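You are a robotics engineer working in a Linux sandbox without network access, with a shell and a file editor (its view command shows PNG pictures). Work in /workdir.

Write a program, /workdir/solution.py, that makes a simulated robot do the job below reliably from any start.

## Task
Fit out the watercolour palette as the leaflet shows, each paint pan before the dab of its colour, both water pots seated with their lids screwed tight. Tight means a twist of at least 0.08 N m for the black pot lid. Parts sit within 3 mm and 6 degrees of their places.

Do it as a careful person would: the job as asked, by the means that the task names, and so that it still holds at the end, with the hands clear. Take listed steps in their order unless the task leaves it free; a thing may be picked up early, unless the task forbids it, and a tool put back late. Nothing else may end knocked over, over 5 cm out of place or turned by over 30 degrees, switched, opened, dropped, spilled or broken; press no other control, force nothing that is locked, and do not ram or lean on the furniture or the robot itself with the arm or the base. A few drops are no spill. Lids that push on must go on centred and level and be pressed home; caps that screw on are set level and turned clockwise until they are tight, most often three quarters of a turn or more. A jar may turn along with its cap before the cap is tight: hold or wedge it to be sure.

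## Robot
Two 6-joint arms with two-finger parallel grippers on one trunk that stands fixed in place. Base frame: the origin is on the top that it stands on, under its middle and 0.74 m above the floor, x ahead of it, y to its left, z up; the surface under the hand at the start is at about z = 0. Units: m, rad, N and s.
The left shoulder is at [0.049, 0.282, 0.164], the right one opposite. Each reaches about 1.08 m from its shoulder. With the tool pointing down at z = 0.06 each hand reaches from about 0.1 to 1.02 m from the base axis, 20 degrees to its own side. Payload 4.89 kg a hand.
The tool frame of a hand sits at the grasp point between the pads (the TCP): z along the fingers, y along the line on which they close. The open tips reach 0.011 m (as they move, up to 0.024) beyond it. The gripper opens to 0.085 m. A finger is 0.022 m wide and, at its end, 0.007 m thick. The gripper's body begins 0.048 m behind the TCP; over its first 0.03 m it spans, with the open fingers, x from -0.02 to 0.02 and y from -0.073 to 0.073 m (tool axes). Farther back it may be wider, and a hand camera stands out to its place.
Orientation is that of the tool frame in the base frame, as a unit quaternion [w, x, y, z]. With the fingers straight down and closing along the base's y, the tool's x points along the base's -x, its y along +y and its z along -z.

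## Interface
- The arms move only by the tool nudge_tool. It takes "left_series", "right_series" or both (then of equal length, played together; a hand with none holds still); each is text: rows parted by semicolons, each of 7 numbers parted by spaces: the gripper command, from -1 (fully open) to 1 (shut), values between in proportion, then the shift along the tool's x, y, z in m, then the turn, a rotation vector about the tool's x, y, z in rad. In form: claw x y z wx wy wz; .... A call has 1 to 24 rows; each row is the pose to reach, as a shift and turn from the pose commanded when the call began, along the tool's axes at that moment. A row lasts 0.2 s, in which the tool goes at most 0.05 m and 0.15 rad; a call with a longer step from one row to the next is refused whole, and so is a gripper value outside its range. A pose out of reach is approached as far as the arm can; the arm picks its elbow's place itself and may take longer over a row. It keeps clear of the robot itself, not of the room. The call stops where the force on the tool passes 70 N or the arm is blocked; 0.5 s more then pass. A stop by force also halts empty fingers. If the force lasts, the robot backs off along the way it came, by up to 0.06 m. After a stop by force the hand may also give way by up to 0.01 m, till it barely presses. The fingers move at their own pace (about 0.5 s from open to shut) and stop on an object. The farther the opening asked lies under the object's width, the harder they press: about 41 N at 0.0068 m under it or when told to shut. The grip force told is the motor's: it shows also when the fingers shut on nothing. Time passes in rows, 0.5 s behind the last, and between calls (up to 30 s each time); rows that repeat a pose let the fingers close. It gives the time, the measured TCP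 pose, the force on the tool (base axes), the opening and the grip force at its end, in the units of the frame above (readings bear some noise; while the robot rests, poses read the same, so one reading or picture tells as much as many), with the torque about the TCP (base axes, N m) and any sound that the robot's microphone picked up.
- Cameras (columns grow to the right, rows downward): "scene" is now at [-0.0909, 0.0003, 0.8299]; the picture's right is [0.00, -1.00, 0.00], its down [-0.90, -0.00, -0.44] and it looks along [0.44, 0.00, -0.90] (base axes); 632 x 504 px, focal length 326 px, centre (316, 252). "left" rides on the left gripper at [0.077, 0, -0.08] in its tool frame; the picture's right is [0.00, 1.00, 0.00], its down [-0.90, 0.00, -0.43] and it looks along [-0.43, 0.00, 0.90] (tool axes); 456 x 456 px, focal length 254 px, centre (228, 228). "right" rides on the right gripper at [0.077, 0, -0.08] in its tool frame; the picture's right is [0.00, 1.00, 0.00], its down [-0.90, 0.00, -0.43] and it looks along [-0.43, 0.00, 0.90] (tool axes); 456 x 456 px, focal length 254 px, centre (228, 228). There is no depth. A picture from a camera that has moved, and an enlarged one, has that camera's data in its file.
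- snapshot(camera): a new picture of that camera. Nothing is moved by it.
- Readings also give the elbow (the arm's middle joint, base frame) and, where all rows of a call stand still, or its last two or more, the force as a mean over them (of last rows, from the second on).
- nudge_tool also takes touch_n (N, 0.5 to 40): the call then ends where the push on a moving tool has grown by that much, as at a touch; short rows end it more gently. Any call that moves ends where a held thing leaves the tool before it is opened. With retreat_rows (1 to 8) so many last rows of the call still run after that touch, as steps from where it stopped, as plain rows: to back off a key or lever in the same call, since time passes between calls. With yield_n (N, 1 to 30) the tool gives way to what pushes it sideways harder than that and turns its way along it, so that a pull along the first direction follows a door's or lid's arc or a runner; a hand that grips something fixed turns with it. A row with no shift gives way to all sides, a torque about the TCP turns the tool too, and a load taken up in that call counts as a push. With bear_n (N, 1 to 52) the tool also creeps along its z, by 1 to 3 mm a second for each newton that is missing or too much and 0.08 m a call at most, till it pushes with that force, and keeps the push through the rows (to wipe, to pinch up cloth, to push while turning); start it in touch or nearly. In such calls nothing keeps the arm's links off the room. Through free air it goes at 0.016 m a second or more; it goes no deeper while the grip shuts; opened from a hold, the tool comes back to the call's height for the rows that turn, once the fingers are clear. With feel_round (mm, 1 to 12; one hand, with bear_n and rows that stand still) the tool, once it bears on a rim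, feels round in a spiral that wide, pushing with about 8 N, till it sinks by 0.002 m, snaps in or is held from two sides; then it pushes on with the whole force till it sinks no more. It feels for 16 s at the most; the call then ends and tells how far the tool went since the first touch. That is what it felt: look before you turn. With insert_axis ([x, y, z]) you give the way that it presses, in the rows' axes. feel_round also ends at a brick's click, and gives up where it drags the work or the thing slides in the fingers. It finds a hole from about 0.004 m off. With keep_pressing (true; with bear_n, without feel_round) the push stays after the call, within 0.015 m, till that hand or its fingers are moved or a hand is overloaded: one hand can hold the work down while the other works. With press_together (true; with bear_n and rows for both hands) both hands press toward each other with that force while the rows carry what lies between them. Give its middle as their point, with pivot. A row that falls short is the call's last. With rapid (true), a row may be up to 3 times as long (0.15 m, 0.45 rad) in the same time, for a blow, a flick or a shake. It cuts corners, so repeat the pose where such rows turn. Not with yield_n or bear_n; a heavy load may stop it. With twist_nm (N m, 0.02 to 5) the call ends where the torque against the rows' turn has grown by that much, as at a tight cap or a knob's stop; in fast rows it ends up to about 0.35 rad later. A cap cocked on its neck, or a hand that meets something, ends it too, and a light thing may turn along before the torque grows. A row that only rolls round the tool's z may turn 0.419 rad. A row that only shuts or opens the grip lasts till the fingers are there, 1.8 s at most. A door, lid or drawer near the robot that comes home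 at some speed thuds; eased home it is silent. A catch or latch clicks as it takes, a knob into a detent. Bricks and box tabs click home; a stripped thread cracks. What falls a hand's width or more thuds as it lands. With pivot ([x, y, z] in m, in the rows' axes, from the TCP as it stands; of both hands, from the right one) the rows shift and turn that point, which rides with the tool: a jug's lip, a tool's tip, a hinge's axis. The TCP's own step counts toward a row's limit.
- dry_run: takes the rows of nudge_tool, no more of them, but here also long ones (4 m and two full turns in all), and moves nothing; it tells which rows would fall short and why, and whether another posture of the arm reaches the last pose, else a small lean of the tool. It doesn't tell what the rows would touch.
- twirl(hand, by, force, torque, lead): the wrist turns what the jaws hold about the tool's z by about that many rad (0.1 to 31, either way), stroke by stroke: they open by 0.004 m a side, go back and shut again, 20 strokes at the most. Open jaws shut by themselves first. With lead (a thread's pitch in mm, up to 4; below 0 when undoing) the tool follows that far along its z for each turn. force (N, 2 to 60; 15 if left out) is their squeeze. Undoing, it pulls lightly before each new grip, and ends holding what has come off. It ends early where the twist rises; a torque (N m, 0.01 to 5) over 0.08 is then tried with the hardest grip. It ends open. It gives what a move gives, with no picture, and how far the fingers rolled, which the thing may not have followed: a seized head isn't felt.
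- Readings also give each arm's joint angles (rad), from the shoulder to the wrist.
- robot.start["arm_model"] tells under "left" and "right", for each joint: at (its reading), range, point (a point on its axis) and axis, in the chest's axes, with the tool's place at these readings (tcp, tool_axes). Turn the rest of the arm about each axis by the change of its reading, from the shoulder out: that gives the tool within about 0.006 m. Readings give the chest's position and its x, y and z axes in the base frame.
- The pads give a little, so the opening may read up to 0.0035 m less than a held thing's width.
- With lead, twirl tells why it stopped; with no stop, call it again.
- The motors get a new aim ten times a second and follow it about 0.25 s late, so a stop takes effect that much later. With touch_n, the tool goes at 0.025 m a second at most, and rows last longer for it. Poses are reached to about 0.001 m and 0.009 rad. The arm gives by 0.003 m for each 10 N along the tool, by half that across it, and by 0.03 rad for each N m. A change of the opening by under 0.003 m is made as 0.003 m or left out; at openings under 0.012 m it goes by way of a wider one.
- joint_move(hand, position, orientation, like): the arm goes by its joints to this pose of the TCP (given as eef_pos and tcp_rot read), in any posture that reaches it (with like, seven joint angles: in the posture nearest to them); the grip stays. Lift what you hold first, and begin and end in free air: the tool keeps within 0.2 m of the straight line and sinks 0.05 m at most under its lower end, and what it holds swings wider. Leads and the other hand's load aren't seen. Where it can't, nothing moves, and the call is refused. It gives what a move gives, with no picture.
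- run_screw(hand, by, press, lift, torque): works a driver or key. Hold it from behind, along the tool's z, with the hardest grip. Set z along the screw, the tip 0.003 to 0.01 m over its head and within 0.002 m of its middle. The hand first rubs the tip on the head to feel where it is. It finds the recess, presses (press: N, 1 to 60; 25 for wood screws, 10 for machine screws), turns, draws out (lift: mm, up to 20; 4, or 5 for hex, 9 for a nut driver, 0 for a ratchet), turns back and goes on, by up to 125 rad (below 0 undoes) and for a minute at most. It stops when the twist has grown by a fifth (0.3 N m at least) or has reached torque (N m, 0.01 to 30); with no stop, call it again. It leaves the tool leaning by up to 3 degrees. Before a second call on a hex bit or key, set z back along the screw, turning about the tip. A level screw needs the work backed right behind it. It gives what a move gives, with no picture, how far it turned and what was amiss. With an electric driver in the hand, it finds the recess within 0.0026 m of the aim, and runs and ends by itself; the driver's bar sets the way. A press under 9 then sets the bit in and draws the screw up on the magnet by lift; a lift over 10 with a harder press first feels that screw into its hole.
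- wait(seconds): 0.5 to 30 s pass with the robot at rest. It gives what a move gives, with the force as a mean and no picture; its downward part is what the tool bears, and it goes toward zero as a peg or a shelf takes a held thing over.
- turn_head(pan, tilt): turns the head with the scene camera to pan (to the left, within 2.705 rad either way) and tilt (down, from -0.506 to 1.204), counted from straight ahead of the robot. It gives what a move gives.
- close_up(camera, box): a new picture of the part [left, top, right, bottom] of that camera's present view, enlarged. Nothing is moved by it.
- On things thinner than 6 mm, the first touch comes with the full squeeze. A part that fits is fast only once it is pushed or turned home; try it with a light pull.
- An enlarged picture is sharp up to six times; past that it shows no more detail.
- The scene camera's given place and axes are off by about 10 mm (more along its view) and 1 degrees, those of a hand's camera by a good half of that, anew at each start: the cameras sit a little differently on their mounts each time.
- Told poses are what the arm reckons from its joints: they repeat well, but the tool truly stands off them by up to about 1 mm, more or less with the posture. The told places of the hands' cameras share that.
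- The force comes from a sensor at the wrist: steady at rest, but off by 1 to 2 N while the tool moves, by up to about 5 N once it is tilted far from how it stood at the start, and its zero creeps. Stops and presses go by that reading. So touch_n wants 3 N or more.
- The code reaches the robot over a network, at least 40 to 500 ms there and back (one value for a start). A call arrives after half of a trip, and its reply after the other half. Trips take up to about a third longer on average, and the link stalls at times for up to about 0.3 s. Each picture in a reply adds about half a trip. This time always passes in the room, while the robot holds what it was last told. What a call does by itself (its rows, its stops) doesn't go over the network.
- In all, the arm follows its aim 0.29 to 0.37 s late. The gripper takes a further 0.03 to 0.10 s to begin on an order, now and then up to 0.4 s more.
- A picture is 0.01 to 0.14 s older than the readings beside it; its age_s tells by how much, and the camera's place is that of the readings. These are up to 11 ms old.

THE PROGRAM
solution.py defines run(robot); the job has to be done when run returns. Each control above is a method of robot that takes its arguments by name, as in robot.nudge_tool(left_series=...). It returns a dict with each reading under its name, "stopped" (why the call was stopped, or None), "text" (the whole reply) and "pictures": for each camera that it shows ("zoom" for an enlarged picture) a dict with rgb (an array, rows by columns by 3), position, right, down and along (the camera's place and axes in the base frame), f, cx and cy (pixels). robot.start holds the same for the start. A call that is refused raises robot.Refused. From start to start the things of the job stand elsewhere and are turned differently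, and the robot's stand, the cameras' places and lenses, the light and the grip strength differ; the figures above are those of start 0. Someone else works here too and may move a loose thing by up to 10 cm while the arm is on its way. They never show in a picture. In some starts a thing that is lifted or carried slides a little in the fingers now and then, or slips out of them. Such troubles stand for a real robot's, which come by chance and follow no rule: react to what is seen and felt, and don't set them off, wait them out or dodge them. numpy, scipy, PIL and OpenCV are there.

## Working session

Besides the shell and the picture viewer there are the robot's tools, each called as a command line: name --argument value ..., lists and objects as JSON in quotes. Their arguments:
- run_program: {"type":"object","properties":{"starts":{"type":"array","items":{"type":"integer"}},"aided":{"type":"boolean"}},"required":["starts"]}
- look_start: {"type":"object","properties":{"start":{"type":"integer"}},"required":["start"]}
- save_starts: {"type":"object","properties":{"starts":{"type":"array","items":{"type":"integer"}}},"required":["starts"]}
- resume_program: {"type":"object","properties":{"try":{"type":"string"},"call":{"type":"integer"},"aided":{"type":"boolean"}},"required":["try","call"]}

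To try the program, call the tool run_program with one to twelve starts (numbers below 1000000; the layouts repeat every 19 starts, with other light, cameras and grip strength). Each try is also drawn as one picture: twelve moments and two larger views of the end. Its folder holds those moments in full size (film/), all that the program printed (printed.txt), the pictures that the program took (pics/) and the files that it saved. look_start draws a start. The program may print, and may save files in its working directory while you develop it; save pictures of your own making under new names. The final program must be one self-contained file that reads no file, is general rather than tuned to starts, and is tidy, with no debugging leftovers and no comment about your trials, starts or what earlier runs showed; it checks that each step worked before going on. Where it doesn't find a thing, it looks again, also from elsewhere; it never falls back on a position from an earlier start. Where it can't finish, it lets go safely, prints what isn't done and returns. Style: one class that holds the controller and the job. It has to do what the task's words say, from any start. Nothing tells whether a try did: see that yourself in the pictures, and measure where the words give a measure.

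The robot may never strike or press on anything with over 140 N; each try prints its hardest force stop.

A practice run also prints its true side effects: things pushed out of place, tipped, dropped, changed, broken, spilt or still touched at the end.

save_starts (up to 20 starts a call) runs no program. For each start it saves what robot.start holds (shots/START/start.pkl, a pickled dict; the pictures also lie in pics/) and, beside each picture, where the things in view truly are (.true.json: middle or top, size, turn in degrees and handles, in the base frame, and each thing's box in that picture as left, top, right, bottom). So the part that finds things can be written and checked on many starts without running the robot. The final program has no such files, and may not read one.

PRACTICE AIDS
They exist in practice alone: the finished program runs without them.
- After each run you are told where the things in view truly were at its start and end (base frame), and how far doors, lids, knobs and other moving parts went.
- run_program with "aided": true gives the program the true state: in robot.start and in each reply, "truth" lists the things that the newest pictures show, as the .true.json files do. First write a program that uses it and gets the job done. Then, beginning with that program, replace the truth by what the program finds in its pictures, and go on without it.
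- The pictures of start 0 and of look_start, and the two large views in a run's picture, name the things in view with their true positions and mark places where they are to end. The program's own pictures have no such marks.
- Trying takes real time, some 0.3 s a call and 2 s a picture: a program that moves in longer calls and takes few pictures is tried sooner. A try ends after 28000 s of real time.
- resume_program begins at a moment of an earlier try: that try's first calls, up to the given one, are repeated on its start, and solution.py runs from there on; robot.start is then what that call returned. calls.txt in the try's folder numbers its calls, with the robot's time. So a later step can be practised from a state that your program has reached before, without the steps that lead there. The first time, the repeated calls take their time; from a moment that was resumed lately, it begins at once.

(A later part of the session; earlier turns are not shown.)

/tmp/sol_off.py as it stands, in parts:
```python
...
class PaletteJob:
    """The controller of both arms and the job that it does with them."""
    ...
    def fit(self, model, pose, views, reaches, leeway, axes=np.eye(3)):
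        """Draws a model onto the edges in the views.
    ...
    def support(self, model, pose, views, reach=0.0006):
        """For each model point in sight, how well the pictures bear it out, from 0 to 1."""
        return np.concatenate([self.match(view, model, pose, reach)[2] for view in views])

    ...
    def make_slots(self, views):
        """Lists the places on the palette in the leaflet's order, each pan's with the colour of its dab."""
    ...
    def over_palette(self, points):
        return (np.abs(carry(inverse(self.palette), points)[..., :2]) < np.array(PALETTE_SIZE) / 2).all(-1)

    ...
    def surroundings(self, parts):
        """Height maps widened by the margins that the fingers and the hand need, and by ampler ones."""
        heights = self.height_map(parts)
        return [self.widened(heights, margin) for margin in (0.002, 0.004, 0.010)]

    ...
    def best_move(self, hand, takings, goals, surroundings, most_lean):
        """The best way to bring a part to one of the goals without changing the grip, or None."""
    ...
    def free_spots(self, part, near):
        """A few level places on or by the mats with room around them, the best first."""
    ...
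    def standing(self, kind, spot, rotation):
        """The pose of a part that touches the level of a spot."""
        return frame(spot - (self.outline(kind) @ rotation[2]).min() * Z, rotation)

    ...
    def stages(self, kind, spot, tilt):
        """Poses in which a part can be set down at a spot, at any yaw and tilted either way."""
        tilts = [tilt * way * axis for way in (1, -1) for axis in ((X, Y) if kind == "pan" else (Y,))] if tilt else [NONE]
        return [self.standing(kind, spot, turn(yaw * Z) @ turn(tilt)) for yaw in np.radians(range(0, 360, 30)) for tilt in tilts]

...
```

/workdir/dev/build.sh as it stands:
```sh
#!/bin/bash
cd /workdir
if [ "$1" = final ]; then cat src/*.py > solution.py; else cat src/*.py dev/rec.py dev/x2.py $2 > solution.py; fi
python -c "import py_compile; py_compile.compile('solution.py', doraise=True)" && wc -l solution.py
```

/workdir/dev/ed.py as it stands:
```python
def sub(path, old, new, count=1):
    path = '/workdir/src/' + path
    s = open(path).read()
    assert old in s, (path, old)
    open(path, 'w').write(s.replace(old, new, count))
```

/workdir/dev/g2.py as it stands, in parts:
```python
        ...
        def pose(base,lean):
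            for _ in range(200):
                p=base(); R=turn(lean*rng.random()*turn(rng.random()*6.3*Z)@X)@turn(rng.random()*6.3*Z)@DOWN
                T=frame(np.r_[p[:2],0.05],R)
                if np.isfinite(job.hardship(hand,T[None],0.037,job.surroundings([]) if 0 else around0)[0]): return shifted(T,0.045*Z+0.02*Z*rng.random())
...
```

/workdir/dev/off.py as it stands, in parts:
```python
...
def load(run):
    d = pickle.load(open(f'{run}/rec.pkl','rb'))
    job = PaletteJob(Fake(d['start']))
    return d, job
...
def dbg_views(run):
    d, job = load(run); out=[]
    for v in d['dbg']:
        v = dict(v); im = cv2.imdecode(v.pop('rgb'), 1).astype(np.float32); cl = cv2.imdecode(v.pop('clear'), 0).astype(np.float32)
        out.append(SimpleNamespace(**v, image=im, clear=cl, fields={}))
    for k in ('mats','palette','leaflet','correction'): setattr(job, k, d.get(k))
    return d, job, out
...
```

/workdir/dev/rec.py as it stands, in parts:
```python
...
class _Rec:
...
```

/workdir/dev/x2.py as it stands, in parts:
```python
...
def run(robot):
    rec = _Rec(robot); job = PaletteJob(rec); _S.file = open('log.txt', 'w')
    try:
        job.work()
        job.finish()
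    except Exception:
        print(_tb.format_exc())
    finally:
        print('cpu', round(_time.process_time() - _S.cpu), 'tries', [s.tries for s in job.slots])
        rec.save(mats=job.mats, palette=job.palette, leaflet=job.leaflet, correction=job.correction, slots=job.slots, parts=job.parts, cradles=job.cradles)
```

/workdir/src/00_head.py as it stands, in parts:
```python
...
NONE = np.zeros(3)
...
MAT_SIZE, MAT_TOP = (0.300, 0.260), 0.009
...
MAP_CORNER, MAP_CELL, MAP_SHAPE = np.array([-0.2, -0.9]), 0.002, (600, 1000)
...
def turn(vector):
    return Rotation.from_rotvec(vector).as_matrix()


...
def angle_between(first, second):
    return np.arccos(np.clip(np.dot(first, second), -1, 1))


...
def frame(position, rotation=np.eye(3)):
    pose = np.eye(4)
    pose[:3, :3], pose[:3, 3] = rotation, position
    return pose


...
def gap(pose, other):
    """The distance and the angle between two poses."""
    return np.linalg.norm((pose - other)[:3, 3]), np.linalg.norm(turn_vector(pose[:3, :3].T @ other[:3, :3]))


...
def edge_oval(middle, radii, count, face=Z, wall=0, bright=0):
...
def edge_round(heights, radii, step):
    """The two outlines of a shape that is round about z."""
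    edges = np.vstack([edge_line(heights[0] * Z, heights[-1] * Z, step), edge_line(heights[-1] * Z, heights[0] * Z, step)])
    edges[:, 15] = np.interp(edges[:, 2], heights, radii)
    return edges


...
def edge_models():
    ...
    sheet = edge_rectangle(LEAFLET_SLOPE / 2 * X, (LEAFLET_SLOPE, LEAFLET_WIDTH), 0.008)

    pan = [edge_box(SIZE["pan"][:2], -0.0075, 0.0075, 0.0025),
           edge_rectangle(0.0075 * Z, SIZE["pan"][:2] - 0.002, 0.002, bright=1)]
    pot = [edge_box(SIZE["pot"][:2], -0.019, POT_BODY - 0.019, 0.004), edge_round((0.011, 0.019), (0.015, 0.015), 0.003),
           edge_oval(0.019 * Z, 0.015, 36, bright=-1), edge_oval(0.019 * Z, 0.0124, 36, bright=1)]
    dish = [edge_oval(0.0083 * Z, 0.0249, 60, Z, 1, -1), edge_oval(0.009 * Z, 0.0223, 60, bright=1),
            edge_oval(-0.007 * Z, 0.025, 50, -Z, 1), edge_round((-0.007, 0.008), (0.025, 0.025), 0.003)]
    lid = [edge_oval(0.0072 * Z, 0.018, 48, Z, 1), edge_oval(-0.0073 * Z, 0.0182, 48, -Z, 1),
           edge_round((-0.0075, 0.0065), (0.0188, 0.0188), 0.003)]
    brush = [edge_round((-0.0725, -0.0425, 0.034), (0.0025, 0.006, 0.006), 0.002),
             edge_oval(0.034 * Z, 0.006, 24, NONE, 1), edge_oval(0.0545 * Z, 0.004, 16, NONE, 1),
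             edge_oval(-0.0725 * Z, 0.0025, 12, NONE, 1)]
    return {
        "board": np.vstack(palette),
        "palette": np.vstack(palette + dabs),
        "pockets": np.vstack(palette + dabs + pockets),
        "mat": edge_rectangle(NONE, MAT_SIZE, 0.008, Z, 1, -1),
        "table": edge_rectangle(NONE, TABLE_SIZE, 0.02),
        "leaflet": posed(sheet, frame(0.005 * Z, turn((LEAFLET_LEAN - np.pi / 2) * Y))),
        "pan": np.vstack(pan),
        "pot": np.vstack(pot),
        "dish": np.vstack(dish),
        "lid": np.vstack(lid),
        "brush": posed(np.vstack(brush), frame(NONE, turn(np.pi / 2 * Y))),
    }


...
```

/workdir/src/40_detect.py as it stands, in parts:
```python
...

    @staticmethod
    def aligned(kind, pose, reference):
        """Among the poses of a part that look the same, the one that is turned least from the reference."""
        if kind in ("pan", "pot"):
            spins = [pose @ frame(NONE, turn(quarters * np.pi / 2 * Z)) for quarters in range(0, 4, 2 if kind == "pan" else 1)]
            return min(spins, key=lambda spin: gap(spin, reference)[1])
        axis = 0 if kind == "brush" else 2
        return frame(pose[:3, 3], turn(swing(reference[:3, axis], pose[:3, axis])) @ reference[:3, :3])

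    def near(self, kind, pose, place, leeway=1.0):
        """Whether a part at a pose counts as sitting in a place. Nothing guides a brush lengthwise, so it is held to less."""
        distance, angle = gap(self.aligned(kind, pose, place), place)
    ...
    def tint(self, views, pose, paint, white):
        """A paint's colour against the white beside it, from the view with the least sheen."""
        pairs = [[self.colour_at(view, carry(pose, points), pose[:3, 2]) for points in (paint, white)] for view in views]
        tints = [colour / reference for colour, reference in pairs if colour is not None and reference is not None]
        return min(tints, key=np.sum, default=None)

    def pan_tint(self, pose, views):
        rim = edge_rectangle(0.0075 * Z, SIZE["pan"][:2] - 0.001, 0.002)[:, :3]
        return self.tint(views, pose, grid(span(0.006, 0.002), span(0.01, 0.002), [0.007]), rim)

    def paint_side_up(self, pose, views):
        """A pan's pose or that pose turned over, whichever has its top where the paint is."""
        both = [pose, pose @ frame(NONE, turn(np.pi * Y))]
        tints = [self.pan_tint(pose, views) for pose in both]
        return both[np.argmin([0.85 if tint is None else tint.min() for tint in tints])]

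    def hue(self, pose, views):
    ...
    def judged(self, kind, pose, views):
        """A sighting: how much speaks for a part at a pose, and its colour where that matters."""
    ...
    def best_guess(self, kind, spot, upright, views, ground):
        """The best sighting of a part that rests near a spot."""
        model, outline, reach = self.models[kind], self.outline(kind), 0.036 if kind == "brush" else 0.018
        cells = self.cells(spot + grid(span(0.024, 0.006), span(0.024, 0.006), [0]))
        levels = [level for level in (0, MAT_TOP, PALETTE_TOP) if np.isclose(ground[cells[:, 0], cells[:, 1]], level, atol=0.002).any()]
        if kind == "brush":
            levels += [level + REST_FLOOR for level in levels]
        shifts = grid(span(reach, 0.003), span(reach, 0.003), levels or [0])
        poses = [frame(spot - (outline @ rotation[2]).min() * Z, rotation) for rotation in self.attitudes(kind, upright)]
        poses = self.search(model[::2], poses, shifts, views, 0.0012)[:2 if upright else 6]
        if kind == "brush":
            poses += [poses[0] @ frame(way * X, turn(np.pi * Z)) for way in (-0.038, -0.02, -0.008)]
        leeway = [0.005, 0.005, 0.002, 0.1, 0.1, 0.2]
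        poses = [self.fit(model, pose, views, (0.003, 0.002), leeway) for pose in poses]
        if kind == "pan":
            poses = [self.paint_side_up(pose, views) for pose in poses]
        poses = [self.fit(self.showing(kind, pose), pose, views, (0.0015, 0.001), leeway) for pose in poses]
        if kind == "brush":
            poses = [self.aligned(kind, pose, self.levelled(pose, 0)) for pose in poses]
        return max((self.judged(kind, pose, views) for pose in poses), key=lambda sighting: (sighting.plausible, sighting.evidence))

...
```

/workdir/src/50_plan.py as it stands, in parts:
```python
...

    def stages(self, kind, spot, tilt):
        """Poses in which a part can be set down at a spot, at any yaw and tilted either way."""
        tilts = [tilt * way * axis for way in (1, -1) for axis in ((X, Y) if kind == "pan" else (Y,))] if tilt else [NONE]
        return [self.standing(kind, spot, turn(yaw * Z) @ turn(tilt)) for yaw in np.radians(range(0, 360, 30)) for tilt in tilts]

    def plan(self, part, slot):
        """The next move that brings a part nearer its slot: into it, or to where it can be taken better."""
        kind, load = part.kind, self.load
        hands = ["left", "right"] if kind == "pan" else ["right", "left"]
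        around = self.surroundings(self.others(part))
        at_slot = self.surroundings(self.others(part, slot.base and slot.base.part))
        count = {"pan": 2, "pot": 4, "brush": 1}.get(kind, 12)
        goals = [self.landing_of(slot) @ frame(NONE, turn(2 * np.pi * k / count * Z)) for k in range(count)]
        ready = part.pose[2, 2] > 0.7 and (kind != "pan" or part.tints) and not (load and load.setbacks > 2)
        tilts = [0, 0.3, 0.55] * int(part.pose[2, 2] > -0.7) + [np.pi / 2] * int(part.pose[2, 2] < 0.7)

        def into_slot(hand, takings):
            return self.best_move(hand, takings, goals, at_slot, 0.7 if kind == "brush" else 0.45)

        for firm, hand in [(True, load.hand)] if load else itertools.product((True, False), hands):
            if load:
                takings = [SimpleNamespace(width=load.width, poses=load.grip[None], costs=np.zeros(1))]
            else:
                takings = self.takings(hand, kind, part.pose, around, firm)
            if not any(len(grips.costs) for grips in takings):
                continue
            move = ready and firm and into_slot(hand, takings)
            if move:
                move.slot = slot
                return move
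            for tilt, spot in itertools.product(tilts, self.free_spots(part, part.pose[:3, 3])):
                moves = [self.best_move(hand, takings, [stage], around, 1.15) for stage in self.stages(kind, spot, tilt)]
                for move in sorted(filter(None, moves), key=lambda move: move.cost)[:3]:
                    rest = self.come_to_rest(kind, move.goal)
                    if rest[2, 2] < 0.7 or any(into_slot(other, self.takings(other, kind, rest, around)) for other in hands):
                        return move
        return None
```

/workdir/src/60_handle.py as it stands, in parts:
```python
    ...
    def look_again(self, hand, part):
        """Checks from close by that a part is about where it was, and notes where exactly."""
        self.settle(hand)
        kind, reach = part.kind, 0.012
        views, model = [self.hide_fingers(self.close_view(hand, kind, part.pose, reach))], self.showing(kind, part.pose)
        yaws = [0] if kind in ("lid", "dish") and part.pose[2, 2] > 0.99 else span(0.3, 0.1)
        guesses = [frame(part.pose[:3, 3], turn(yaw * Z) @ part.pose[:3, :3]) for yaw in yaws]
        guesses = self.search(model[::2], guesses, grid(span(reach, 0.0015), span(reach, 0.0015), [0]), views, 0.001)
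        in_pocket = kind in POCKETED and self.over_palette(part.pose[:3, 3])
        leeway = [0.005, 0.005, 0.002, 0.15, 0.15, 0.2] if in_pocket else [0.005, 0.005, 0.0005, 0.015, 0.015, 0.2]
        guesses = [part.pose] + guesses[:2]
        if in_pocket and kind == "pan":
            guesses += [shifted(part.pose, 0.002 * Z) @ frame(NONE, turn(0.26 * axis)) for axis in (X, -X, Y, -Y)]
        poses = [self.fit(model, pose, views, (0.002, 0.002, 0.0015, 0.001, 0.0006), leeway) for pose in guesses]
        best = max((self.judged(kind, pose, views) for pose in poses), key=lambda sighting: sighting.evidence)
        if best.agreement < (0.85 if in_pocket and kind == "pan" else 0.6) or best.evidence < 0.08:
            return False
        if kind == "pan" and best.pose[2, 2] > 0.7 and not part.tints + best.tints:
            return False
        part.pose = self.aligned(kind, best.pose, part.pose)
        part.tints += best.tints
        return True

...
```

```bash
cd /workdir; export OMP_NUM_THREADS=1 OPENBLAS_NUM_THREADS=1; cp -r src /tmp/src_019; python - <<'E'
exec(open('/workdir/dev/ed.py').read())
sub('00_head.py','''    lid = [edge_oval(0.0072 * Z, 0.018, 48, Z, 1), edge_oval(-0.0073 * Z, 0.0182, 48, -Z, 1),
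           edge_round((-0.0075, 0.0065), (0.0188, 0.0188), 0.003)]
''','''    mouth = edge_oval(-0.0073 * Z, 0.0154, 26, -Z)
    lid = [edge_oval(0.0079 * Z, 0.0178, 60, Z, 1), edge_oval(-0.0069 * Z, 0.0186, 44, -Z, 1), mouth,
           edge_round((-0.0075, 0.0065), (0.0189, 0.0189), 0.003)]
''')
sub('00_head.py','''        "lid": np.vstack(lid),
''','''        "lid": np.vstack(lid),
        "mouth": mouth,
''')
sub('40_detect.py','''    def paint_side_up(self, pose, views):
        """A pan's pose or that pose turned over, whichever has its top where the paint is."""
        both = [pose, pose @ frame(NONE, turn(np.pi * Y))]
        tints = [self.pan_tint(pose, views) for pose in both]
        return both[np.argmin([0.85 if tint is None else tint.min() for tint in tints])]
''','''    def right_way_round(self, kind, pose, views):
        """A pose or that pose turned over, whichever has a pan's paint or a lid's mouth where the views show it."""
        both = [pose, pose @ frame(NONE, turn(np.pi * Y))]
        if kind == "pan":
            tints = [self.pan_tint(pose, views) for pose in both]
            return both[np.argmin([0.85 if tint is None else tint.min() for tint in tints])]
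        if kind == "lid":
            return max(both, key=lambda pose: (self.support(self.models["mouth"], pose, views, 0.0008) - 0.62).sum())
        return pose
''')
sub('40_detect.py','''        poses = [self.fit(model, pose, views, (0.003, 0.002), leeway) for pose in poses]
        if kind == "pan":
            poses = [self.paint_side_up(pose, views) for pose in poses]
''','''        poses = [self.right_way_round(kind, self.fit(model, pose, views, (0.003, 0.002), leeway), views) for pose in poses]
''')
sub('60_handle.py','''        part.pose = self.aligned(kind, best.pose, part.pose)
        part.tints += best.tints
''','''        part.pose = self.aligned(kind, self.right_way_round(kind, best.pose, views) if kind == "lid" else best.pose, part.pose)
        part.tints += best.tints
''')
E
cat > dev/l5.py <<'E'
exec(open('/workdir/dev/off.py').read())
cases=pickle.load(open('/tmp/lids.pkl','rb')); d,job,vs=dbg_views('runs/019_start108')
ground=np.full(MAP_SHAPE,MAT_TOP,np.float32); job.palette=frame((2,2,0))
rng=np.random.default_rng(0); R=[]
for run,p,st,near in cases:
    for v in st: v.fields={}
    row=[]
    for upright in (True,False):
        s=job.best_guess('lid',p[:3,3]*(1,1,0)+np.r_[rng.uniform(-0.01,0.01,2),0],upright,st,ground)
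        row+=[np.degrees(angle_between(s.pose[:3,2],Z)),gap(s.pose,p)[0]*1000,s.agreement,s.evidence]
    if near:
        q=job.fit(job.models['lid'],p,near,(0.002, 0.002, 0.0015, 0.001, 0.0006),[0.005, 0.005, 0.0005, 0.015, 0.015, 0.2]); s=job.judged('lid',q,near)
        row+=[s.agreement,s.evidence,job.right_way_round('lid',q,near)[2,2]]
    print(run,np.round(row,2))
st=[v for v in vs if v.tag=='stock' and 550<v.call<570]
for upright in (True,False):
  for k in range(3):
    s=job.best_guess('lid',np.array([0.327,-0.238,0])+np.r_[rng.uniform(-0.01,0.01,2),0],upright,st,ground); print(upright,s.pose[:3,3],s.pose[2,2],s.agreement,s.evidence,s.plausible)
for v in vs:
    if v.tag=='again' and v.call>570 and v.items[0][0]=='lid' and v.items[0][1][2,3]<0.02:
        q=job.fit(job.models['lid'],v.items[0][1],[v],(0.002, 0.002, 0.0015, 0.001, 0.0006),[0.005, 0.005, 0.0005, 0.015, 0.015, 0.2]); s=job.judged('lid',q,[v])
        r=job.right_way_round('lid',q,[v]); print(v.call,round(s.agreement,2),round(s.evidence,2),r[2,2].round(2),job.aligned('lid',r,v.items[0][1])[2,2].round(2))
E
python dev/l5.py
```

```text
runs/018_start0 [0.45 1.51 0.96 0.28 0.34 0.35 0.96 0.28 0.93 0.29 1.  ]
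runs/018_start0 [0.24 0.25 0.91 0.28 2.05 0.16 0.92 0.29 0.92 0.28 1.  ]
runs/018_start10 [0.47 0.36 0.96 0.31 0.84 0.28 0.96 0.31 0.92 0.29 1.  ]
runs/018_start11 [0.05 0.26 0.93 0.29 1.05 0.17 0.94 0.3  0.89 0.26 1.  ]
runs/018_start11 [0.43 0.27 0.94 0.28 1.66 0.42 0.93 0.29 0.91 0.28 1.  ]
runs/018_start12 [0.31 0.89 0.97 0.29 0.6  0.35 0.96 0.29 0.94 0.3  1.  ]
runs/018_start12 [0.33 0.35 0.96 0.31 1.05 0.16 0.96 0.31 0.93 0.29 1.  ]
runs/018_start14 [0.42 0.94 0.95 0.28 0.42 1.14 0.95 0.28 0.88 0.26 1.  ]
runs/018_start14 [1.34 0.2  0.93 0.26 0.71 0.34 0.93 0.27 0.84 0.24 1.  ]
runs/018_start16 [0.51 0.5  0.97 0.29 0.6  0.58 0.98 0.3  0.9  0.27 1.  ]
runs/018_start16 [0.42 0.46 0.96 0.31 0.17 0.49 0.96 0.31 0.94 0.3  1.  ]
runs/018_start17 [0.66 0.57 0.95 0.29 0.65 0.56 0.96 0.29 0.9  0.27 1.  ]
runs/018_start17 [0.28 0.39 0.92 0.28 1.09 0.52 0.92 0.29 0.93 0.29 1.  ]
runs/018_start18 [0.99 0.89 0.96 0.32 1.07 0.96 0.96 0.32 0.97 0.29 1.  ]
runs/018_start18 [0.45 0.25 0.93 0.29 2.55 0.45 0.94 0.3  0.94 0.28 1.  ]
runs/018_start9 [0.57 0.27 0.89 0.26 1.11 0.56 0.89 0.25 0.86 0.25 1.  ]
runs/018_start9 [1.09 0.16 0.93 0.27 0.79 0.21 0.93 0.27 0.9  0.27 1.  ]
runs/019_start100 [0.4  0.29 0.96 0.31 0.65 0.09 0.96 0.31 0.93 0.29 1.  ]
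runs/019_start100 [0.92 0.46 0.95 0.28 1.12 1.   0.94 0.28 0.94 0.29 1.  ]
runs/019_start101 [0.77 0.48 0.96 0.3  0.86 0.59 0.96 0.3  0.92 0.29 1.  ]
runs/019_start101 [0.89 0.34 0.9  0.28 3.85 0.28 0.91 0.28 0.9  0.27 1.  ]
runs/019_start102 [0.34 0.3  0.91 0.28 1.02 0.28 0.91 0.28 0.83 0.24 1.  ]
runs/019_start102 [0.25 0.41 0.93 0.29 0.95 0.52 0.93 0.29 0.85 0.24 1.  ]
runs/019_start103 [0.24 0.34 0.9  0.28 0.96 0.52 0.93 0.29 0.93 0.29 1.  ]
runs/019_start103 [0.99 0.36 0.94 0.27 1.95 0.52 0.95 0.28 0.92 0.28 1.  ]
runs/019_start104 [3.62 1.03 0.88 0.27 1.17 0.56 0.9  0.29 0.82 0.22 1.  ]
runs/019_start104 [0.62 0.57 0.95 0.28 1.35 0.57 0.95 0.28 0.95 0.3  1.  ]
runs/019_start105 [0.78 0.51 0.97 0.31 0.78 0.53 0.97 0.32 0.94 0.3  1.  ]
runs/019_start106 [0.15 0.18 0.94 0.3  0.34 0.23 0.94 0.3  0.85 0.25 1.  ]
runs/019_start106 [0.4  0.36 0.93 0.28 1.91 0.2  0.91 0.28 0.9  0.28 1.  ]
runs/019_start107 [0.27 0.73 0.98 0.3  2.03 0.69 0.96 0.3  0.93 0.29 1.  ]
runs/019_start107 [0.16 0.2  0.94 0.3  0.41 0.21 0.94 0.3  0.88 0.26 1.  ]
runs/019_start108 [0.16 0.46 0.95 0.28 5.57 0.46 0.85 0.23 0.91 0.28 1.  ]
runs/019_start108 [0.58 1.03 0.95 0.3  5.17 0.67 0.79 0.21 0.99 0.23 1.  ]
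runs/019_start109 [0.56 0.47 0.98 0.3  0.68 0.62 0.99 0.3  0.95 0.31 1.  ]
runs/019_start109 [1.11 0.27 0.97 0.29 1.24 0.34 0.97 0.29 0.93 0.29 1.  ]
True [ 0.3277 -0.2385  0.0156] -0.9982342142924675 0.78122324 0.20311087 True
True [ 0.3266 -0.2378  0.0165] -0.9977907180305225 0.88768667 0.26573837 True
True [ 0.3278 -0.2382  0.0161] -0.9984035718715003 0.7819486 0.20355564 True
False [ 0.3265 -0.2378  0.0164] -0.999993073295311 0.8965251 0.2729119 True
False [ 0.3267 -0.2379  0.016 ] -0.9996660551585467 0.9122243 0.2825071 True
False [ 0.3276 -0.2391  0.0145] -0.9935349952497514 0.7402634 0.16918214 True
572 0.89 0.27 -1.0 -1.0
629 0.82 0.23 -1.0 -1.0
633 0.77 0.2 -1.0 -1.0
689 0.74 0.17 -1.0 -1.0
693 0.78 0.2 -1.0 -1.0
749 0.86 0.25 -1.0 -1.0
753 0.8 0.21 -1.0 -1.0
813 0.84 0.24 -1.0 -1.0
817 0.88 0.26 -1.0 -1.0
873 0.84 0.24 -1.0 -1.0
877 0.87 0.25 -1.0 -1.0
```

```bash
cd /workdir; export OMP_NUM_THREADS=1 OPENBLAS_NUM_THREADS=1; cat dev/p1.py; cat > dev/l6.py <<'E'
exec(open('/workdir/dev/off.py').read())
d,job,vs=dbg_views('runs/019_start108'); job.make_slots([]); job.walls=[]
job.cradles=d['cradles']; job.parts=[p for p in d['parts'] if job.over_palette(p.pose[:3,3])]
for kind in ('lid','dish','pot','pan'):
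  for xy in ((0.327,-0.238),(0.25,-0.3),(0.4,-0.35)):
    part=SimpleNamespace(kind=kind,pose=job.standing(kind,np.r_[xy,MAT_TOP],turn(np.pi*Y)),tints=[],colour=None)
    around=job.surroundings(job.parts); out=[]
    takings=job.takings('right',kind,part.pose,around,True)
    for tilt in (1.1,1.2,1.25,1.3,1.35,np.pi/2):
        best=None
        for spot in job.free_spots(part,part.pose[:3,3])[:2]:
            m=job.best_move('right',takings,job.stages(kind,spot,tilt),around,1.15)
            if m and (not best or m.cost<best.cost): best=m
        lean=lambda T: np.degrees(angle_between(-T[:3,2],Z))
        out.append(f"{np.degrees(tilt):.0f}:"+(f"{best.cost:.1f} w{best.width} {lean(part.pose@best.grip):.0f}/{lean(best.goal@best.grip):.0f}" if best else '-'))
    print(kind,xy,out)
E
python dev/l6.py
```

```text
# offline: plan the whole job on surveyed layouts
exec(open('/workdir/dev/off.py').read())
names='yellow orange red pink purple blue teal green beige brown grey black'.split()
for s in map(int, sys.argv[1:]):
    d, job = load(RUNS[s]); r = pickle.load(open(f'/tmp/found{s}.pkl','rb'))
    job.palette, job.leaflet, job.mats = d['palette'], d['leaflet'], r['mats']
    job.walls = pickle.load(open('/tmp/walls.pkl','rb'))[s]
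    job.make_slots([]); job.parts = r['found']['left'] + r['found']['right']
    job.cradles = [job.levelled(p.pose, MAT_TOP) for p in job.parts if p.kind=='brush']
    for p in job.parts:
        p.tints = [] if p.pose[2,2] < 0.7 or p.tint is None else [p.tint]
        if p.kind=="brush": p.pose = job.aligned("brush", p.pose, job.levelled(p.pose,0))
    line = f'{s}:'; t0=time.time()
    for k, slot in enumerate(job.slots):
        part = [p for p in job.parts if p.name.startswith(names[k])][0] if k<12 else job.part_for(slot)
        for tries in range(4):
            m = job.plan(part, slot)
            if not m: line += f' [{slot.name} NONE {part.pose[:3,3]}]'; break
            lean = lambda T: np.degrees(angle_between(-T[:3, 2], Z))
            if not m.slot or m.cost > 1.6 or lean(m.goal @ m.grip) > 8: line += f" [{slot.name} {m.hand[0]} c{m.cost:.1f} w{m.width*1000:.0f} lean {lean(part.pose @ m.grip):.0f}/{lean(m.goal @ m.grip):.0f}{'' if m.slot else ' STAGE tilt %.0f' % np.degrees(angle_between(m.goal[:3,2],Z))}]"
            part.pose = job.come_to_rest(part.kind, m.goal)
            if part.kind=='pan': part.tints = [np.ones(3)]
            if m.slot: break
        part.pose = job.place_of(slot); slot.part = part
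    print(line, f'{time.time()-t0:.0f}s', flush=True)
lid (0.327, -0.238) ['63:-', '69:2.8 w0.037 60/51', '72:2.7 w0.037 60/48', '74:2.1 w0.037 60/46', '77:2.1 w0.037 60/43', '90:1.6 w0.037 60/33']
lid (0.25, -0.3) ['63:-', '69:-', '72:-', '74:-', '77:-', '90:-']
lid (0.4, -0.35) ['63:-', '69:2.7 w0.037 60/51', '72:2.1 w0.037 60/48', '74:1.9 w0.037 60/46', '77:1.8 w0.037 60/43', '90:1.5 w0.037 60/30']
dish (0.327, -0.238) ['63:-', '69:2.9 w0.05 60/53', '72:1.9 w0.05 60/50', '74:1.7 w0.05 60/46', '77:1.6 w0.05 60/43', '90:1.4 w0.05 60/30']
dish (0.25, -0.3) ['63:-', '69:-', '72:3.4 w0.05 60/50', '74:3.2 w0.05 60/48', '77:2.7 w0.05 60/45', '90:2.3 w0.05 60/33']
dish (0.4, -0.35) ['63:-', '69:2.0 w0.05 60/51', '72:1.9 w0.05 60/48', '74:1.7 w0.05 60/46', '77:1.6 w0.05 60/43', '90:1.4 w0.05 60/30']
pot (0.327, -0.238) ['63:-', '69:2.5 w0.036 60/51', '72:2.2 w0.036 60/48', '74:1.8 w0.036 60/46', '77:1.7 w0.036 60/43', '90:1.4 w0.036 60/30']
pot (0.25, -0.3) ['63:-', '69:3.0 w0.036 60/51', '72:2.9 w0.036 60/48', '74:2.8 w0.036 60/46', '77:2.3 w0.036 60/43', '90:2.0 w0.036 60/30']
pot (0.4, -0.35) ['63:3.6 w0.036 60/57', '69:2.1 w0.036 60/51', '72:2.0 w0.036 60/48', '74:1.8 w0.036 60/46', '77:1.7 w0.036 60/43', '90:1.4 w0.036 60/30']
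pan (0.327, -0.238) ['63:-', '69:3.7 w0.021 60/51', '72:3.6 w0.021 60/48', '74:3.1 w0.021 60/46', '77:2.8 w0.032 60/43', '90:2.4 w0.032 60/30']
pan (0.25, -0.3) ['63:-', '69:-', '72:-', '74:-', '77:-', '90:-']
pan (0.4, -0.35) ['63:-', '69:3.8 w0.021 60/51', '72:3.2 w0.021 60/48', '74:2.8 w0.032 60/46', '77:2.6 w0.032 60/43', '90:2.2 w0.032 60/30']
```

```bash
cd /workdir; export OMP_NUM_THREADS=1 OPENBLAS_NUM_THREADS=1; python - <<'E'
exec(open('/workdir/dev/ed.py').read())
sub('50_plan.py','''    def stages(self, kind, spot, tilt):
''','''    @staticmethod
    def stage_tilts(part):
        """The tilts at which a part may be set down on its way to standing upright, the best first."""
        if part.pose[2, 2] > 0.7:
            return [0, 0.3, 0.55]
        if part.pose[2, 2] > -0.7:
            return [0, 0.3, 0.55, np.pi / 2]
        return [1.25, np.pi / 2, np.pi] if part.kind in ("lid", "dish") else [np.pi / 2, np.pi]

    def stages(self, kind, spot, tilt):
''')
sub('50_plan.py','''        tilts = [0, 0.3, 0.55] * int(part.pose[2, 2] > -0.7) + [np.pi / 2] * int(part.pose[2, 2] < 0.7)
''','')
sub('50_plan.py','itertools.product(tilts, self.free_spots','itertools.product(self.stage_tilts(part), self.free_spots')
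s=open('/workdir/dev/x2.py').read()
s=s.replace('''    rec = _Rec(robot); job = PaletteJob(rec);''','''    rec = _Rec(robot)
    if len(rec.start.get('pictures', {})) < 3:
        rec.start = dict(robot.wait(seconds=0.5)); rec.start['pictures'] = {c: robot.snapshot(camera=c)['pictures'][c] for c in ('left', 'right', 'scene')}
    job = PaletteJob(rec);''')
open('/workdir/dev/x2.py','w').write(s)
E
dev/build.sh; sed -n 560,575p runs/019_start108/calls.txt | cut -c1-150
```

```text
1805 solution.py
560 728.5 s close_up
561 728.6 s close_up
562 728.7 s dry_run
563 730.7 s nudge_tool
564 731.8 s wait
565 731.8 s close_up
566 731.9 s close_up
567 732.0 s close_up
568 732.1 s close_up
569 738.3 s dry_run
570 740.2 s nudge_tool
571 741.3 s wait
572 741.4 s close_up
573 741.5 s dry_run
574 744.3 s nudge_tool
575 745.6 s nudge_tool
```

resume_program --try "019_start108" --call 568 --aided true

```text
start 108: the program ran to its end; ended at 7479 s after 6863 calls; force stops 1, the hardest at 75 N; side effects: none; picture: runs/020_start108/film.png
truly, at the start (base frame, m): studio palette middle [0.379, -0.02, 0.018], turned 88.0 degrees; yellow paint pan middle [0.369, 0.262, 0.017], turned 168.0 degrees; orange paint pan middle [0.487, 0.178, 0.017], turned 121.0 degrees; red paint pan middle [0.398, 0.435, 0.008], turned -97.0 degrees; pink paint pan middle [0.502, 0.291, 0.017], turned -43.0 degrees; purple paint pan middle [0.373, 0.348, 0.017], turned 134.0 degrees; blue paint pan middle [0.318, 0.212, 0.017], turned 123.0 degrees; teal paint pan middle [0.209, 0.434, 0.008], turned -83.0 degrees; green paint pan middle [0.224, 0.384, 0.017], turned -84.0 degrees; beige paint pan middle [0.454, 0.244, 0.017], turned 109.0 degrees; brown paint pan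 middle [0.499, 0.401, 0.017], turned 139.0 degrees; grey paint pan middle [0.447, 0.305, 0.017], turned 131.0 degrees; black paint pan middle [0.379, 0.205, 0.017], turned 74.0 degrees; square water pot middle [0.465, -0.265, 0.028], turned 61.0 degrees; white mixing dish middle [0.441, -0.461, 0.018], turned -77.0 degrees; square water pot middle [0.312, -0.4, 0.028], turned -179.0 degrees
truly, at the end (base frame, m): studio palette middle [0.382, -0.021, 0.018], turned 87.0 degrees; yellow paint pan middle [0.304, -0.145, 0.023], turned 87.0 degrees; orange paint pan middle [0.305, -0.112, 0.023], turned 86.0 degrees; red paint pan middle [0.307, -0.079, 0.023], turned 87.0 degrees; pink paint pan middle [0.308, -0.046, 0.023], turned -93.0 degrees; purple paint pan middle [0.31, -0.013, 0.023], turned 87.0 degrees; blue paint pan middle [0.312, 0.02, 0.023], turned 87.0 degrees; teal paint pan middle [0.363, -0.148, 0.023], turned -93.0 degrees; green paint pan middle [0.365, -0.115, 0.023], turned 87.0 degrees; beige paint pan middle [0.367, -0.082, 0.023], turned 87.0 degrees; brown paint pan middle [0.368, -0.05, 0.023], turned 87.0 degrees; grey paint pan middle [0.37, -0.016, 0.023], turned 87.0 degrees; black paint pan middle [0.372, 0.016, 0.023], turned -93.0 degrees; square water pot middle [0.19, 0.108, 0.019], turned -150.0 degrees; white mixing dish middle [0.457, 0.019, 0.024], turned 2.0 degrees; square water pot middle [0.385, 0.091, 0.03], turned -3.0 degrees
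Not done: paint pan 6, water pot 1, lid of water pot 1, lid of water pot 2.
cpu 3407 tries [20, 20, 20, 20, 22, 24, 21, 20, 20, 20, 20, 20, 24, 4, 0, 24, 2, 2, 2, 2]
```

```bash
cd /workdir; head -150 runs/020_start108/log.txt | cut -c1-260
```

```text
  740 #5 find_palette 0.93
  761 #22 calibrate left 4
  780 #40 calibrate right 4
  793 #61 STOCK [ 0.33 -0.34  0.01] r0.22 views 3 cpu 22 gone [] new 5 ['lid@[ 326 -238   16] tilt 179 ag 0.83 ev 0.22'] missing {'pan': 12, 'pot': 2, 'lid': 1}
  829 #84 STOCK [0.35 0.29 0.01] r0.22 views 3 cpu 11 gone [] new 0 [] missing {'pan': 12, 'pot': 2, 'lid': 1}
  852 #105   palette ag [0.88 0.88] n 363 d[-1.11 -1.96  0.  ] r[ 0.  0. -0.]
  852 #105 STOCK [0.35 0.29 0.01] r0.20 views 3 cpu 13 gone [] new 1 ['pan@[478 115  10] tilt 86 ag 0.68 ev 0.14'] missing {'pan': 11, 'pot': 2, 'lid': 1}
  877 #127 confirm pan@[478 115  10] tilt 85 None ag 0.71 n 355 d[-0.04  0.45  0.11] r[ 1.4  1.5 -0.5]
  877 #127 STOCK [0.35 0.29 0.01] r0.22 views 3 cpu 23 gone [] new 2 ['pot@[379  90  30] tilt 1 ag 0.87 ev 0.24', 'lid@[309  93  26] tilt 7 ag 0.66 ev 0.11'] missing {'pan': 11, 'pot': 1}
  914 #150 STOCK [ 0.33 -0.34  0.01] r0.22 views 3 cpu 20 gone [] new 3 ['pan@[ 362 -148   22] tilt 2 ag 0.91 ev 0.31', 'pan@[ 302 -146   22] tilt 1 ag 0.91 ev 0.26', 'pan@[ 468 -165    9] tilt 89 ag 0.72 ev 0.11'] missing {'pan': 8, 'pot': 1}
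  947 #171   palette ag [0.84 0.84] n 2316 d[0.8  1.67 0.  ] r[0.  0.  0.1]
  947 #171 confirm pan@[479 116   9] tilt 88 None ag 0.58 n 120 d[ 0.54  0.84 -0.43] r[-3.  -1.5  0.6]
  947 #171 confirm lid@[309  93  26] tilt 7 None ag 0.50 n 238 d[0. 0. 0.] r[0. 0. 0.]
  947 #171 confirm pan@[ 468 -165    9] tilt 89 None ag 0.53 n 140 d[0. 0. 0.] r[0. 0. 0.]
  947 #171 STOCK [ 0.38 -0.02  0.01] r0.20 views 3 cpu 13 gone ['lid@[309  93  26] tilt 7', 'pan@[ 468 -165    9] tilt 89'] new 10 ['lid@[307  92  32] tilt 12 ag 0.66 ev 0.12'] missing {'pot': 1}
  947 #171 PLAN paint pan 1 try 1 pan@[479 116   9] tilt 88 NONE
  968 #180   go FAILED left [0.62 0.11 0.2 ] [-0.52  0.04 -0.85]
  972 #187   go FAILED left [0.61 0.04 0.2 ] [-0.46  0.33 -0.82]
  972 #187   go FAILED left [0.61 0.18 0.2 ] [-0.47 -0.26 -0.84]
  972 #187   go FAILED left [ 0.54 -0.03  0.23] [-0.17  0.56 -0.81]
  972 #187   go FAILED left [0.66 0.12 0.19] [-0.65  0.   -0.76]
  975 #194   palette ag [0.97 0.97] n 346 d[-0.53 -1.56  0.  ] r[ 0.  0. -0.]
  975 #194 confirm pan@[478 115  10] tilt 84 None ag 0.65 n 202 d[-0.1  -0.83  0.03] r[ 4.  -1.5  0.2]
  975 #194 STOCK [0.48 0.12 0.01] r0.13 views 3 cpu 8 gone [] new 0 [] missing {'pot': 1}
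  975 #194 PLAN paint pan 1 try 2 pan@[478 115  10] tilt 84 NONE
  987 #201   go FAILED left [0.61 0.16 0.2 ] [-0.47 -0.19 -0.86]
  991 #208   go FAILED left [0.65 0.1  0.19] [-0.61  0.07 -0.79]
  994 #215   palette ag [0.96 0.96] n 368 d[ 0.01 -0.    0.  ] r[0. 0. 0.]
  994 #215 confirm pan@[479 115   9] tilt 83 None ag 0.69 n 294 d[ 0.16  0.01 -0.42] r[ 0.2 -0.6  0.1]
  994 #215 STOCK [0.48 0.12 0.01] r0.13 views 3 cpu 9 gone [] new 0 [] missing {'pot': 1}
  994 #215 PLAN paint pan 1 try 3 pan@[479 115   9] tilt 83 NONE
  994 #215   go FAILED left [0.62 0.08 0.2 ] [-0.52  0.15 -0.84]
 1011 #229   go FAILED left [0.63 0.17 0.2 ] [-0.55 -0.23 -0.8 ]
 1014 #236   palette ag [0.96 0.96] n 355 d[ 0.05 -0.15  0.  ] r[ 0.  0. -0.]
 1014 #236 confirm pan@[478 115  10] tilt 84 None ag 0.70 n 353 d[-0.4  -0.09  0.62] r[-0.4  2.  -0.5]
 1014 #236 STOCK [0.48 0.12 0.01] r0.13 views 3 cpu 6 gone [] new 0 [] missing {'pot': 1}
 1014 #236 PLAN paint pan 1 try 4 pan@[478 115  10] tilt 84 NONE
 1014 #236   go FAILED left [0.62 0.14 0.2 ] [-0.53 -0.11 -0.84]
 1031 #257   palette ag [0.95 0.95] n 379 d[0.06 0.06 0.  ] r[ 0.  0. -0.]
 1031 #257 confirm pan@[478 115  10] tilt 84 None ag 0.68 n 273 d[ 0.21  0.02 -0.08] r[ 0.2 -0.8  0.3]
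 1031 #257 STOCK [0.48 0.12 0.01] r0.13 views 3 cpu 8 gone [] new 0 [] missing {'pot': 1}
 1031 #257 PLAN paint pan 1 try 5 pan@[478 115  10] tilt 84 NONE
 1051 #279   palette ag [0.95 0.95] n 355 d[-0.03  0.19  0.  ] r[0.  0.  0.1]
 1051 #279 confirm pan@[478 115  10] tilt 85 None ag 0.70 n 286 d[-0.43 -0.05  0.35] r[-1.   1.8 -0.3]
 1051 #279 STOCK [0.48 0.12 0.01] r0.13 views 3 cpu 8 gone [] new 0 [] missing {'pot': 1}
 1051 #279 PLAN paint pan 1 try 6 pan@[478 115  10] tilt 85 NONE
 1070 #300   palette ag [0.94 0.94] n 348 d[-0.03 -0.19  0.  ] r[ 0.  0. -0.]
 1070 #300 confirm pan@[478 115  10] tilt 85 None ag 0.67 n 203 d[-0.13 -0.11 -0.14] r[-0.2  0.6 -0.1]
 1070 #300 STOCK [0.48 0.12 0.01] r0.13 views 3 cpu 7 gone [] new 0 [] missing {'pot': 1}
 1070 #300 PLAN paint pan 1 try 7 pan@[478 115  10] tilt 85 NONE
 1090 #321   palette ag [0.96 0.96] n 341 d[-0.11  0.05  0.  ] r[ 0.  0. -0.]
 1090 #321 confirm pan@[478 115   9] tilt 83 None ag 0.66 n 205 d[ 0.06  0.3  -0.84] r[ 1.7 -1.7  0.3]
 1090 #321 STOCK [0.48 0.12 0.01] r0.13 views 3 cpu 9 gone [] new 0 [] missing {'pot': 1}
 1090 #321 PLAN paint pan 1 try 8 pan@[478 115   9] tilt 83 NONE
 1106 #335   go FAILED left [0.6  0.12 0.2 ] [-0.45 -0.01 -0.89]
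 1110 #342   palette ag [0.95 0.95] n 336 d[-0.06  0.26  0.  ] r[ 0.  0. -0.]
 1110 #342 confirm pan@[478 115   9] tilt 88 None ag 0.63 n 132 d[ 0.28 -0.61  0.14] r[-4.4 -0.9  0.3]
 1110 #342 STOCK [0.48 0.12 0.01] r0.13 views 3 cpu 8 gone [] new 0 [] missing {'pot': 1}
 1110 #342 PLAN paint pan 1 try 9 pan@[478 115   9] tilt 88 NONE
 1122 #349   go FAILED left [0.6  0.06 0.2 ] [-0.42  0.26 -0.87]
 1130 #363   palette ag [0.94 0.94] n 333 d[-0.06 -0.22  0.  ] r[0.  0.  0.1]
 1130 #363 confirm pan@[478 115  10] tilt 86 None ag 0.68 n 230 d[-0.44  0.01  0.45] r[1.5 1.7 0. ]
 1130 #363 STOCK [0.48 0.11 0.01] r0.13 views 3 cpu 9 gone [] new 0 [] missing {'pot': 1}
 1130 #363 PLAN paint pan 1 try 10 pan@[478 115  10] tilt 86 NONE
 1142 #370   go FAILED left [0.62 0.11 0.19] [-0.52  0.04 -0.85]
 1146 #377   go FAILED left [0.61 0.04 0.2 ] [-0.47  0.33 -0.82]
 1146 #377   go FAILED left [0.61 0.18 0.2 ] [-0.47 -0.26 -0.84]
 1146 #377   go FAILED left [ 0.54 -0.03  0.23] [-0.18  0.56 -0.81]
 1146 #377   go FAILED left [0.66 0.12 0.19] [-0.65 -0.01 -0.76]
 1149 #384   palette ag [0.97 0.97] n 348 d[ 0.21 -0.08  0.  ] r[ 0.   0.  -0.1]
 1149 #384 confirm pan@[478 115  10] tilt 84 None ag 0.66 n 195 d[0.56 0.42 0.14] r[ 2.6 -1.4 -0.3]
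 1149 #384 STOCK [0.48 0.11 0.01] r0.13 views 3 cpu 9 gone [] new 0 [] missing {'pot': 1}
 1149 #384 PLAN paint pan 1 try 11 pan@[478 115  10] tilt 84 NONE
 1162 #391   go FAILED left [0.61 0.16 0.2 ] [-0.47 -0.2  -0.86]
 1166 #398   go FAILED left [0.65 0.1  0.19] [-0.61  0.06 -0.79]
 1169 #405   palette ag [0.96 0.96] n 367 d[-0.1  -0.01  0.  ] r[ 0.  0. -0.]
 1169 #405 confirm pan@[478 115   9] tilt 83 None ag 0.69 n 294 d[-0.44  0.05 -0.36] r[ 0.3  1.5 -0.3]
 1169 #405 STOCK [0.48 0.12 0.01] r0.13 views 3 cpu 8 gone [] new 0 [] missing {'pot': 1}
 1169 #405 PLAN paint pan 1 try 12 pan@[478 115   9] tilt 83 NONE
 1169 #405   go FAILED left [0.62 0.08 0.2 ] [-0.52  0.14 -0.84]
 1184 #419   go FAILED left [0.63 0.17 0.2 ] [-0.54 -0.24 -0.81]
 1187 #426   palette ag [0.96 0.96] n 361 d[ 0.14 -0.03  0.  ] r[ 0.  0. -0.]
 1187 #426 confirm pan@[478 115   9] tilt 84 None ag 0.70 n 353 d[0.32 0.   0.04] r[-0.5  0.3 -0.3]
 1187 #426 STOCK [0.48 0.12 0.01] r0.13 views 3 cpu 7 gone [] new 0 [] missing {'pot': 1}
 1187 #426 PLAN paint pan 1 try 13 pan@[478 115   9] tilt 84 NONE
 1187 #426   go FAILED left [0.62 0.14 0.2 ] [-0.53 -0.11 -0.84]
 1205 #447   palette ag [0.96 0.96] n 375 d[-0.   -0.04  0.  ] r[0.  0.  0.1]
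 1205 #447 confirm pan@[478 115  10] tilt 84 None ag 0.68 n 273 d[-0.03 -0.04  0.44] r[-0.4 -0.8  0.4]
 1205 #447 STOCK [0.48 0.12 0.01] r0.13 views 3 cpu 8 gone [] new 0 [] missing {'pot': 1}
 1205 #447 PLAN paint pan 1 try 14 pan@[478 115  10] tilt 84 NONE
 1224 #468   palette ag [0.96 0.96] n 353 d[-0.07  0.09  0.  ] r[0. 0. 0.]
 1224 #468 confirm pan@[478 115   9] tilt 85 None ag 0.68 n 290 d[-0.27 -0.22 -0.65] r[-0.6  1.  -0. ]
 1224 #468 STOCK [0.48 0.12 0.01] r0.13 views 3 cpu 8 gone [] new 0 [] missing {'pot': 1}
 1224 #468 PLAN paint pan 1 try 15 pan@[478 115   9] tilt 85 NONE
 1243 #489   palette ag [0.95 0.95] n 349 d[-0.12 -0.15  0.  ] r[0. 0. 0.]
 1243 #489 confirm pan@[478 115  10] tilt 83 None ag 0.67 n 203 d[0.1  0.32 0.42] r[ 1.9 -0.7 -0.3]
 1243 #489 STOCK [0.48 0.11 0.01] r0.13 views 3 cpu 7 gone [] new 0 [] missing {'pot': 1}
 1243 #489 PLAN paint pan 1 try 16 pan@[478 115  10] tilt 83 NONE
 1262 #510   palette ag [0.96 0.96] n 346 d[-0.02  0.23  0.  ] r[0. 0. 0.]
 1262 #510 confirm pan@[478 115   9] tilt 84 None ag 0.66 n 211 d[-0.23 -0.03 -0.28] r[-0.9 -0.3  0.3]
 1262 #510 STOCK [0.48 0.12 0.01] r0.13 views 3 cpu 8 gone [] new 0 [] missing {'pot': 1}
 1262 #510 PLAN paint pan 1 try 17 pan@[478 115   9] tilt 84 NONE
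 1278 #524   go FAILED left [0.6  0.12 0.2 ] [-0.45 -0.01 -0.89]
 1281 #531   palette ag [0.94 0.94] n 335 d[-0.04 -0.04  0.  ] r[ 0.  0. -0.]
 1281 #531 confirm pan@[478 115   9] tilt 87 None ag 0.64 n 132 d[ 0.27 -0.66  0.12] r[-3.4 -1.1  0.5]
 1281 #531 STOCK [0.48 0.12 0.01] r0.13 views 3 cpu 8 gone [] new 0 [] missing {'pot': 1}
 1281 #531 PLAN paint pan 1 try 18 pan@[478 115   9] tilt 87 NONE
 1294 #538   go FAILED left [0.6  0.06 0.2 ] [-0.42  0.25 -0.87]
 1301 #552   palette ag [0.94 0.94] n 331 d[-0.08  0.09  0.  ] r[ 0.  0. -0.]
 1301 #552 confirm pan@[478 115  10] tilt 86 None ag 0.69 n 230 d[-0.28  0.14  0.04] r[ 1.4  1.7 -0.2]
 1301 #552 STOCK [0.48 0.11 0.01] r0.13 views 3 cpu 8 gone [] new 0 [] missing {'pot': 1}
 1301 #552 PLAN paint pan 1 try 19 pan@[478 115  10] tilt 86 NONE
 1313 #559   go FAILED left [0.62 0.11 0.19] [-0.52  0.03 -0.85]
 1317 #566   go FAILED left [0.61 0.04 0.2 ] [-0.47  0.32 -0.82]
 1317 #566   go FAILED left [0.61 0.18 0.2 ] [-0.46 -0.27 -0.84]
 1321 #573   palette ag [0.97 0.97] n 341 d[ 0.21 -0.18  0.  ] r[0.  0.  0.1]
 1321 #573 confirm pan@[478 115   9] tilt 84 None ag 0.67 n 194 d[ 0.47  0.39 -0.45] r[ 2.3 -1.1  0. ]
 1321 #573 STOCK [0.48 0.11 0.01] r0.13 views 3 cpu 8 gone [] new 0 [] missing {'pot': 1}
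 1321 #573 PLAN paint pan 2 try 1 pan@[478 115   9] tilt 84 NONE
 1334 #580   go FAILED left [0.61 0.16 0.2 ] [-0.46 -0.2  -0.86]
 1337 #587   go FAILED left [0.65 0.1  0.19] [-0.61  0.05 -0.79]
 1340 #594   palette ag [0.96 0.96] n 364 d[0.16 0.21 0.  ] r[0. 0. 0.]
 1340 #594 confirm pan@[479 115   9] tilt 84 None ag 0.70 n 288 d[0.29 0.09 0.32] r[-0.8 -1.6 -0.1]
 1340 #594 STOCK [0.48 0.12 0.01] r0.13 views 3 cpu 8 gone [] new 0 [] missing {'pot': 1}
 1340 #594 PLAN paint pan 2 try 2 pan@[479 115   9] tilt 84 NONE
 1340 #594   go FAILED left [0.62 0.09 0.2 ] [-0.52  0.13 -0.84]
 1356 #608   go FAILED left [0.63 0.17 0.2 ] [-0.54 -0.24 -0.81]
 1359 #615   palette ag [0.96 0.96] n 361 d[-0.04 -0.19  0.  ] r[ 0.  0. -0.]
 1359 #615 confirm pan@[479 115  10] tilt 84 None ag 0.71 n 352 d[ 0.03 -0.14  0.18] r[ 0.4  0.1 -0. ]
 1359 #615 STOCK [0.48 0.12 0.01] r0.13 views 3 cpu 6 gone [] new 0 [] missing {'pot': 1}
 1359 #615 PLAN paint pan 2 try 3 pan@[479 115  10] tilt 84 NONE
 1359 #615   go FAILED left [0.62 0.14 0.2 ] [-0.53 -0.12 -0.84]
 1376 #636   palette ag [0.95 0.95] n 379 d[-0.09 -0.14  0.  ] r[ 0.  0. -0.]
 1376 #636 confirm pan@[478 115  10] tilt 83 None ag 0.69 n 273 d[-0.17  0.15  0.06] r[0.7 0.6 0.2]
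 1376 #636 STOCK [0.48 0.12 0.01] r0.13 views 3 cpu 7 gone [] new 0 [] missing {'pot': 1}
 1376 #636 PLAN paint pan 2 try 4 pan@[478 115  10] tilt 83 NONE
 1394 #657   palette ag [0.96 0.96] n 345 d[0.17 0.11 0.  ] r[0. 0. 0.]
 1394 #657 confirm pan@[478 115   9] tilt 85 None ag 0.64 n 287 d[-0.19 -0.22 -0.36] r[-1.3  1.5 -0.3]
 1394 #657 STOCK [0.48 0.12 0.01] r0.13 views 3 cpu 7 gone [] new 0 [] missing {'pot': 1}
 1394 #657 PLAN paint pan 2 try 5 pan@[478 115   9] tilt 85 NONE
 1413 #678   palette ag [0.94 0.94] n 343 d[-0.25 -0.    0.  ] r[0.  0.  0.1]
 1413 #678 confirm pan@[478 115  10] tilt 84 None ag 0.67 n 201 d[-0.13  0.12  0.63] r[ 0.4 -1.1 -0.3]
 1413 #678 STOCK [0.48 0.11 0.01] r0.13 views 3 cpu 7 gone [] new 0 [] missing {'pot': 1}
 1413 #678 PLAN paint pan 2 try 6 pan@[478 115  10] tilt 84 NONE
 1433 #700   palette ag [0.96 0.96] n 345 d[-0.19  0.17  0.  ] r[ 0.   0.  -0.1]
 1433 #700 confirm pan@[478 115  10] tilt 84 None ag 0.67 n 218 d[-0.55  0.09 -0.17] r[-0.   1.6  0. ]
 1433 #700 STOCK [0.48 0.12 0.01] r0.13 views 3 cpu 8 gone [] new 0 [] missing {'pot': 1}
 1433 #700 PLAN paint pan 2 try 7 pan@[478 115  10] tilt 84 NONE
 1449 #714   go FAILED left [0.6  0.12 0.2 ] [-0.45 -0.02 -0.89]
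 1452 #721   palette ag [0.94 0.94] n 332 d[0.05 0.08 0.  ] r[ 0.  0. -0.]
```

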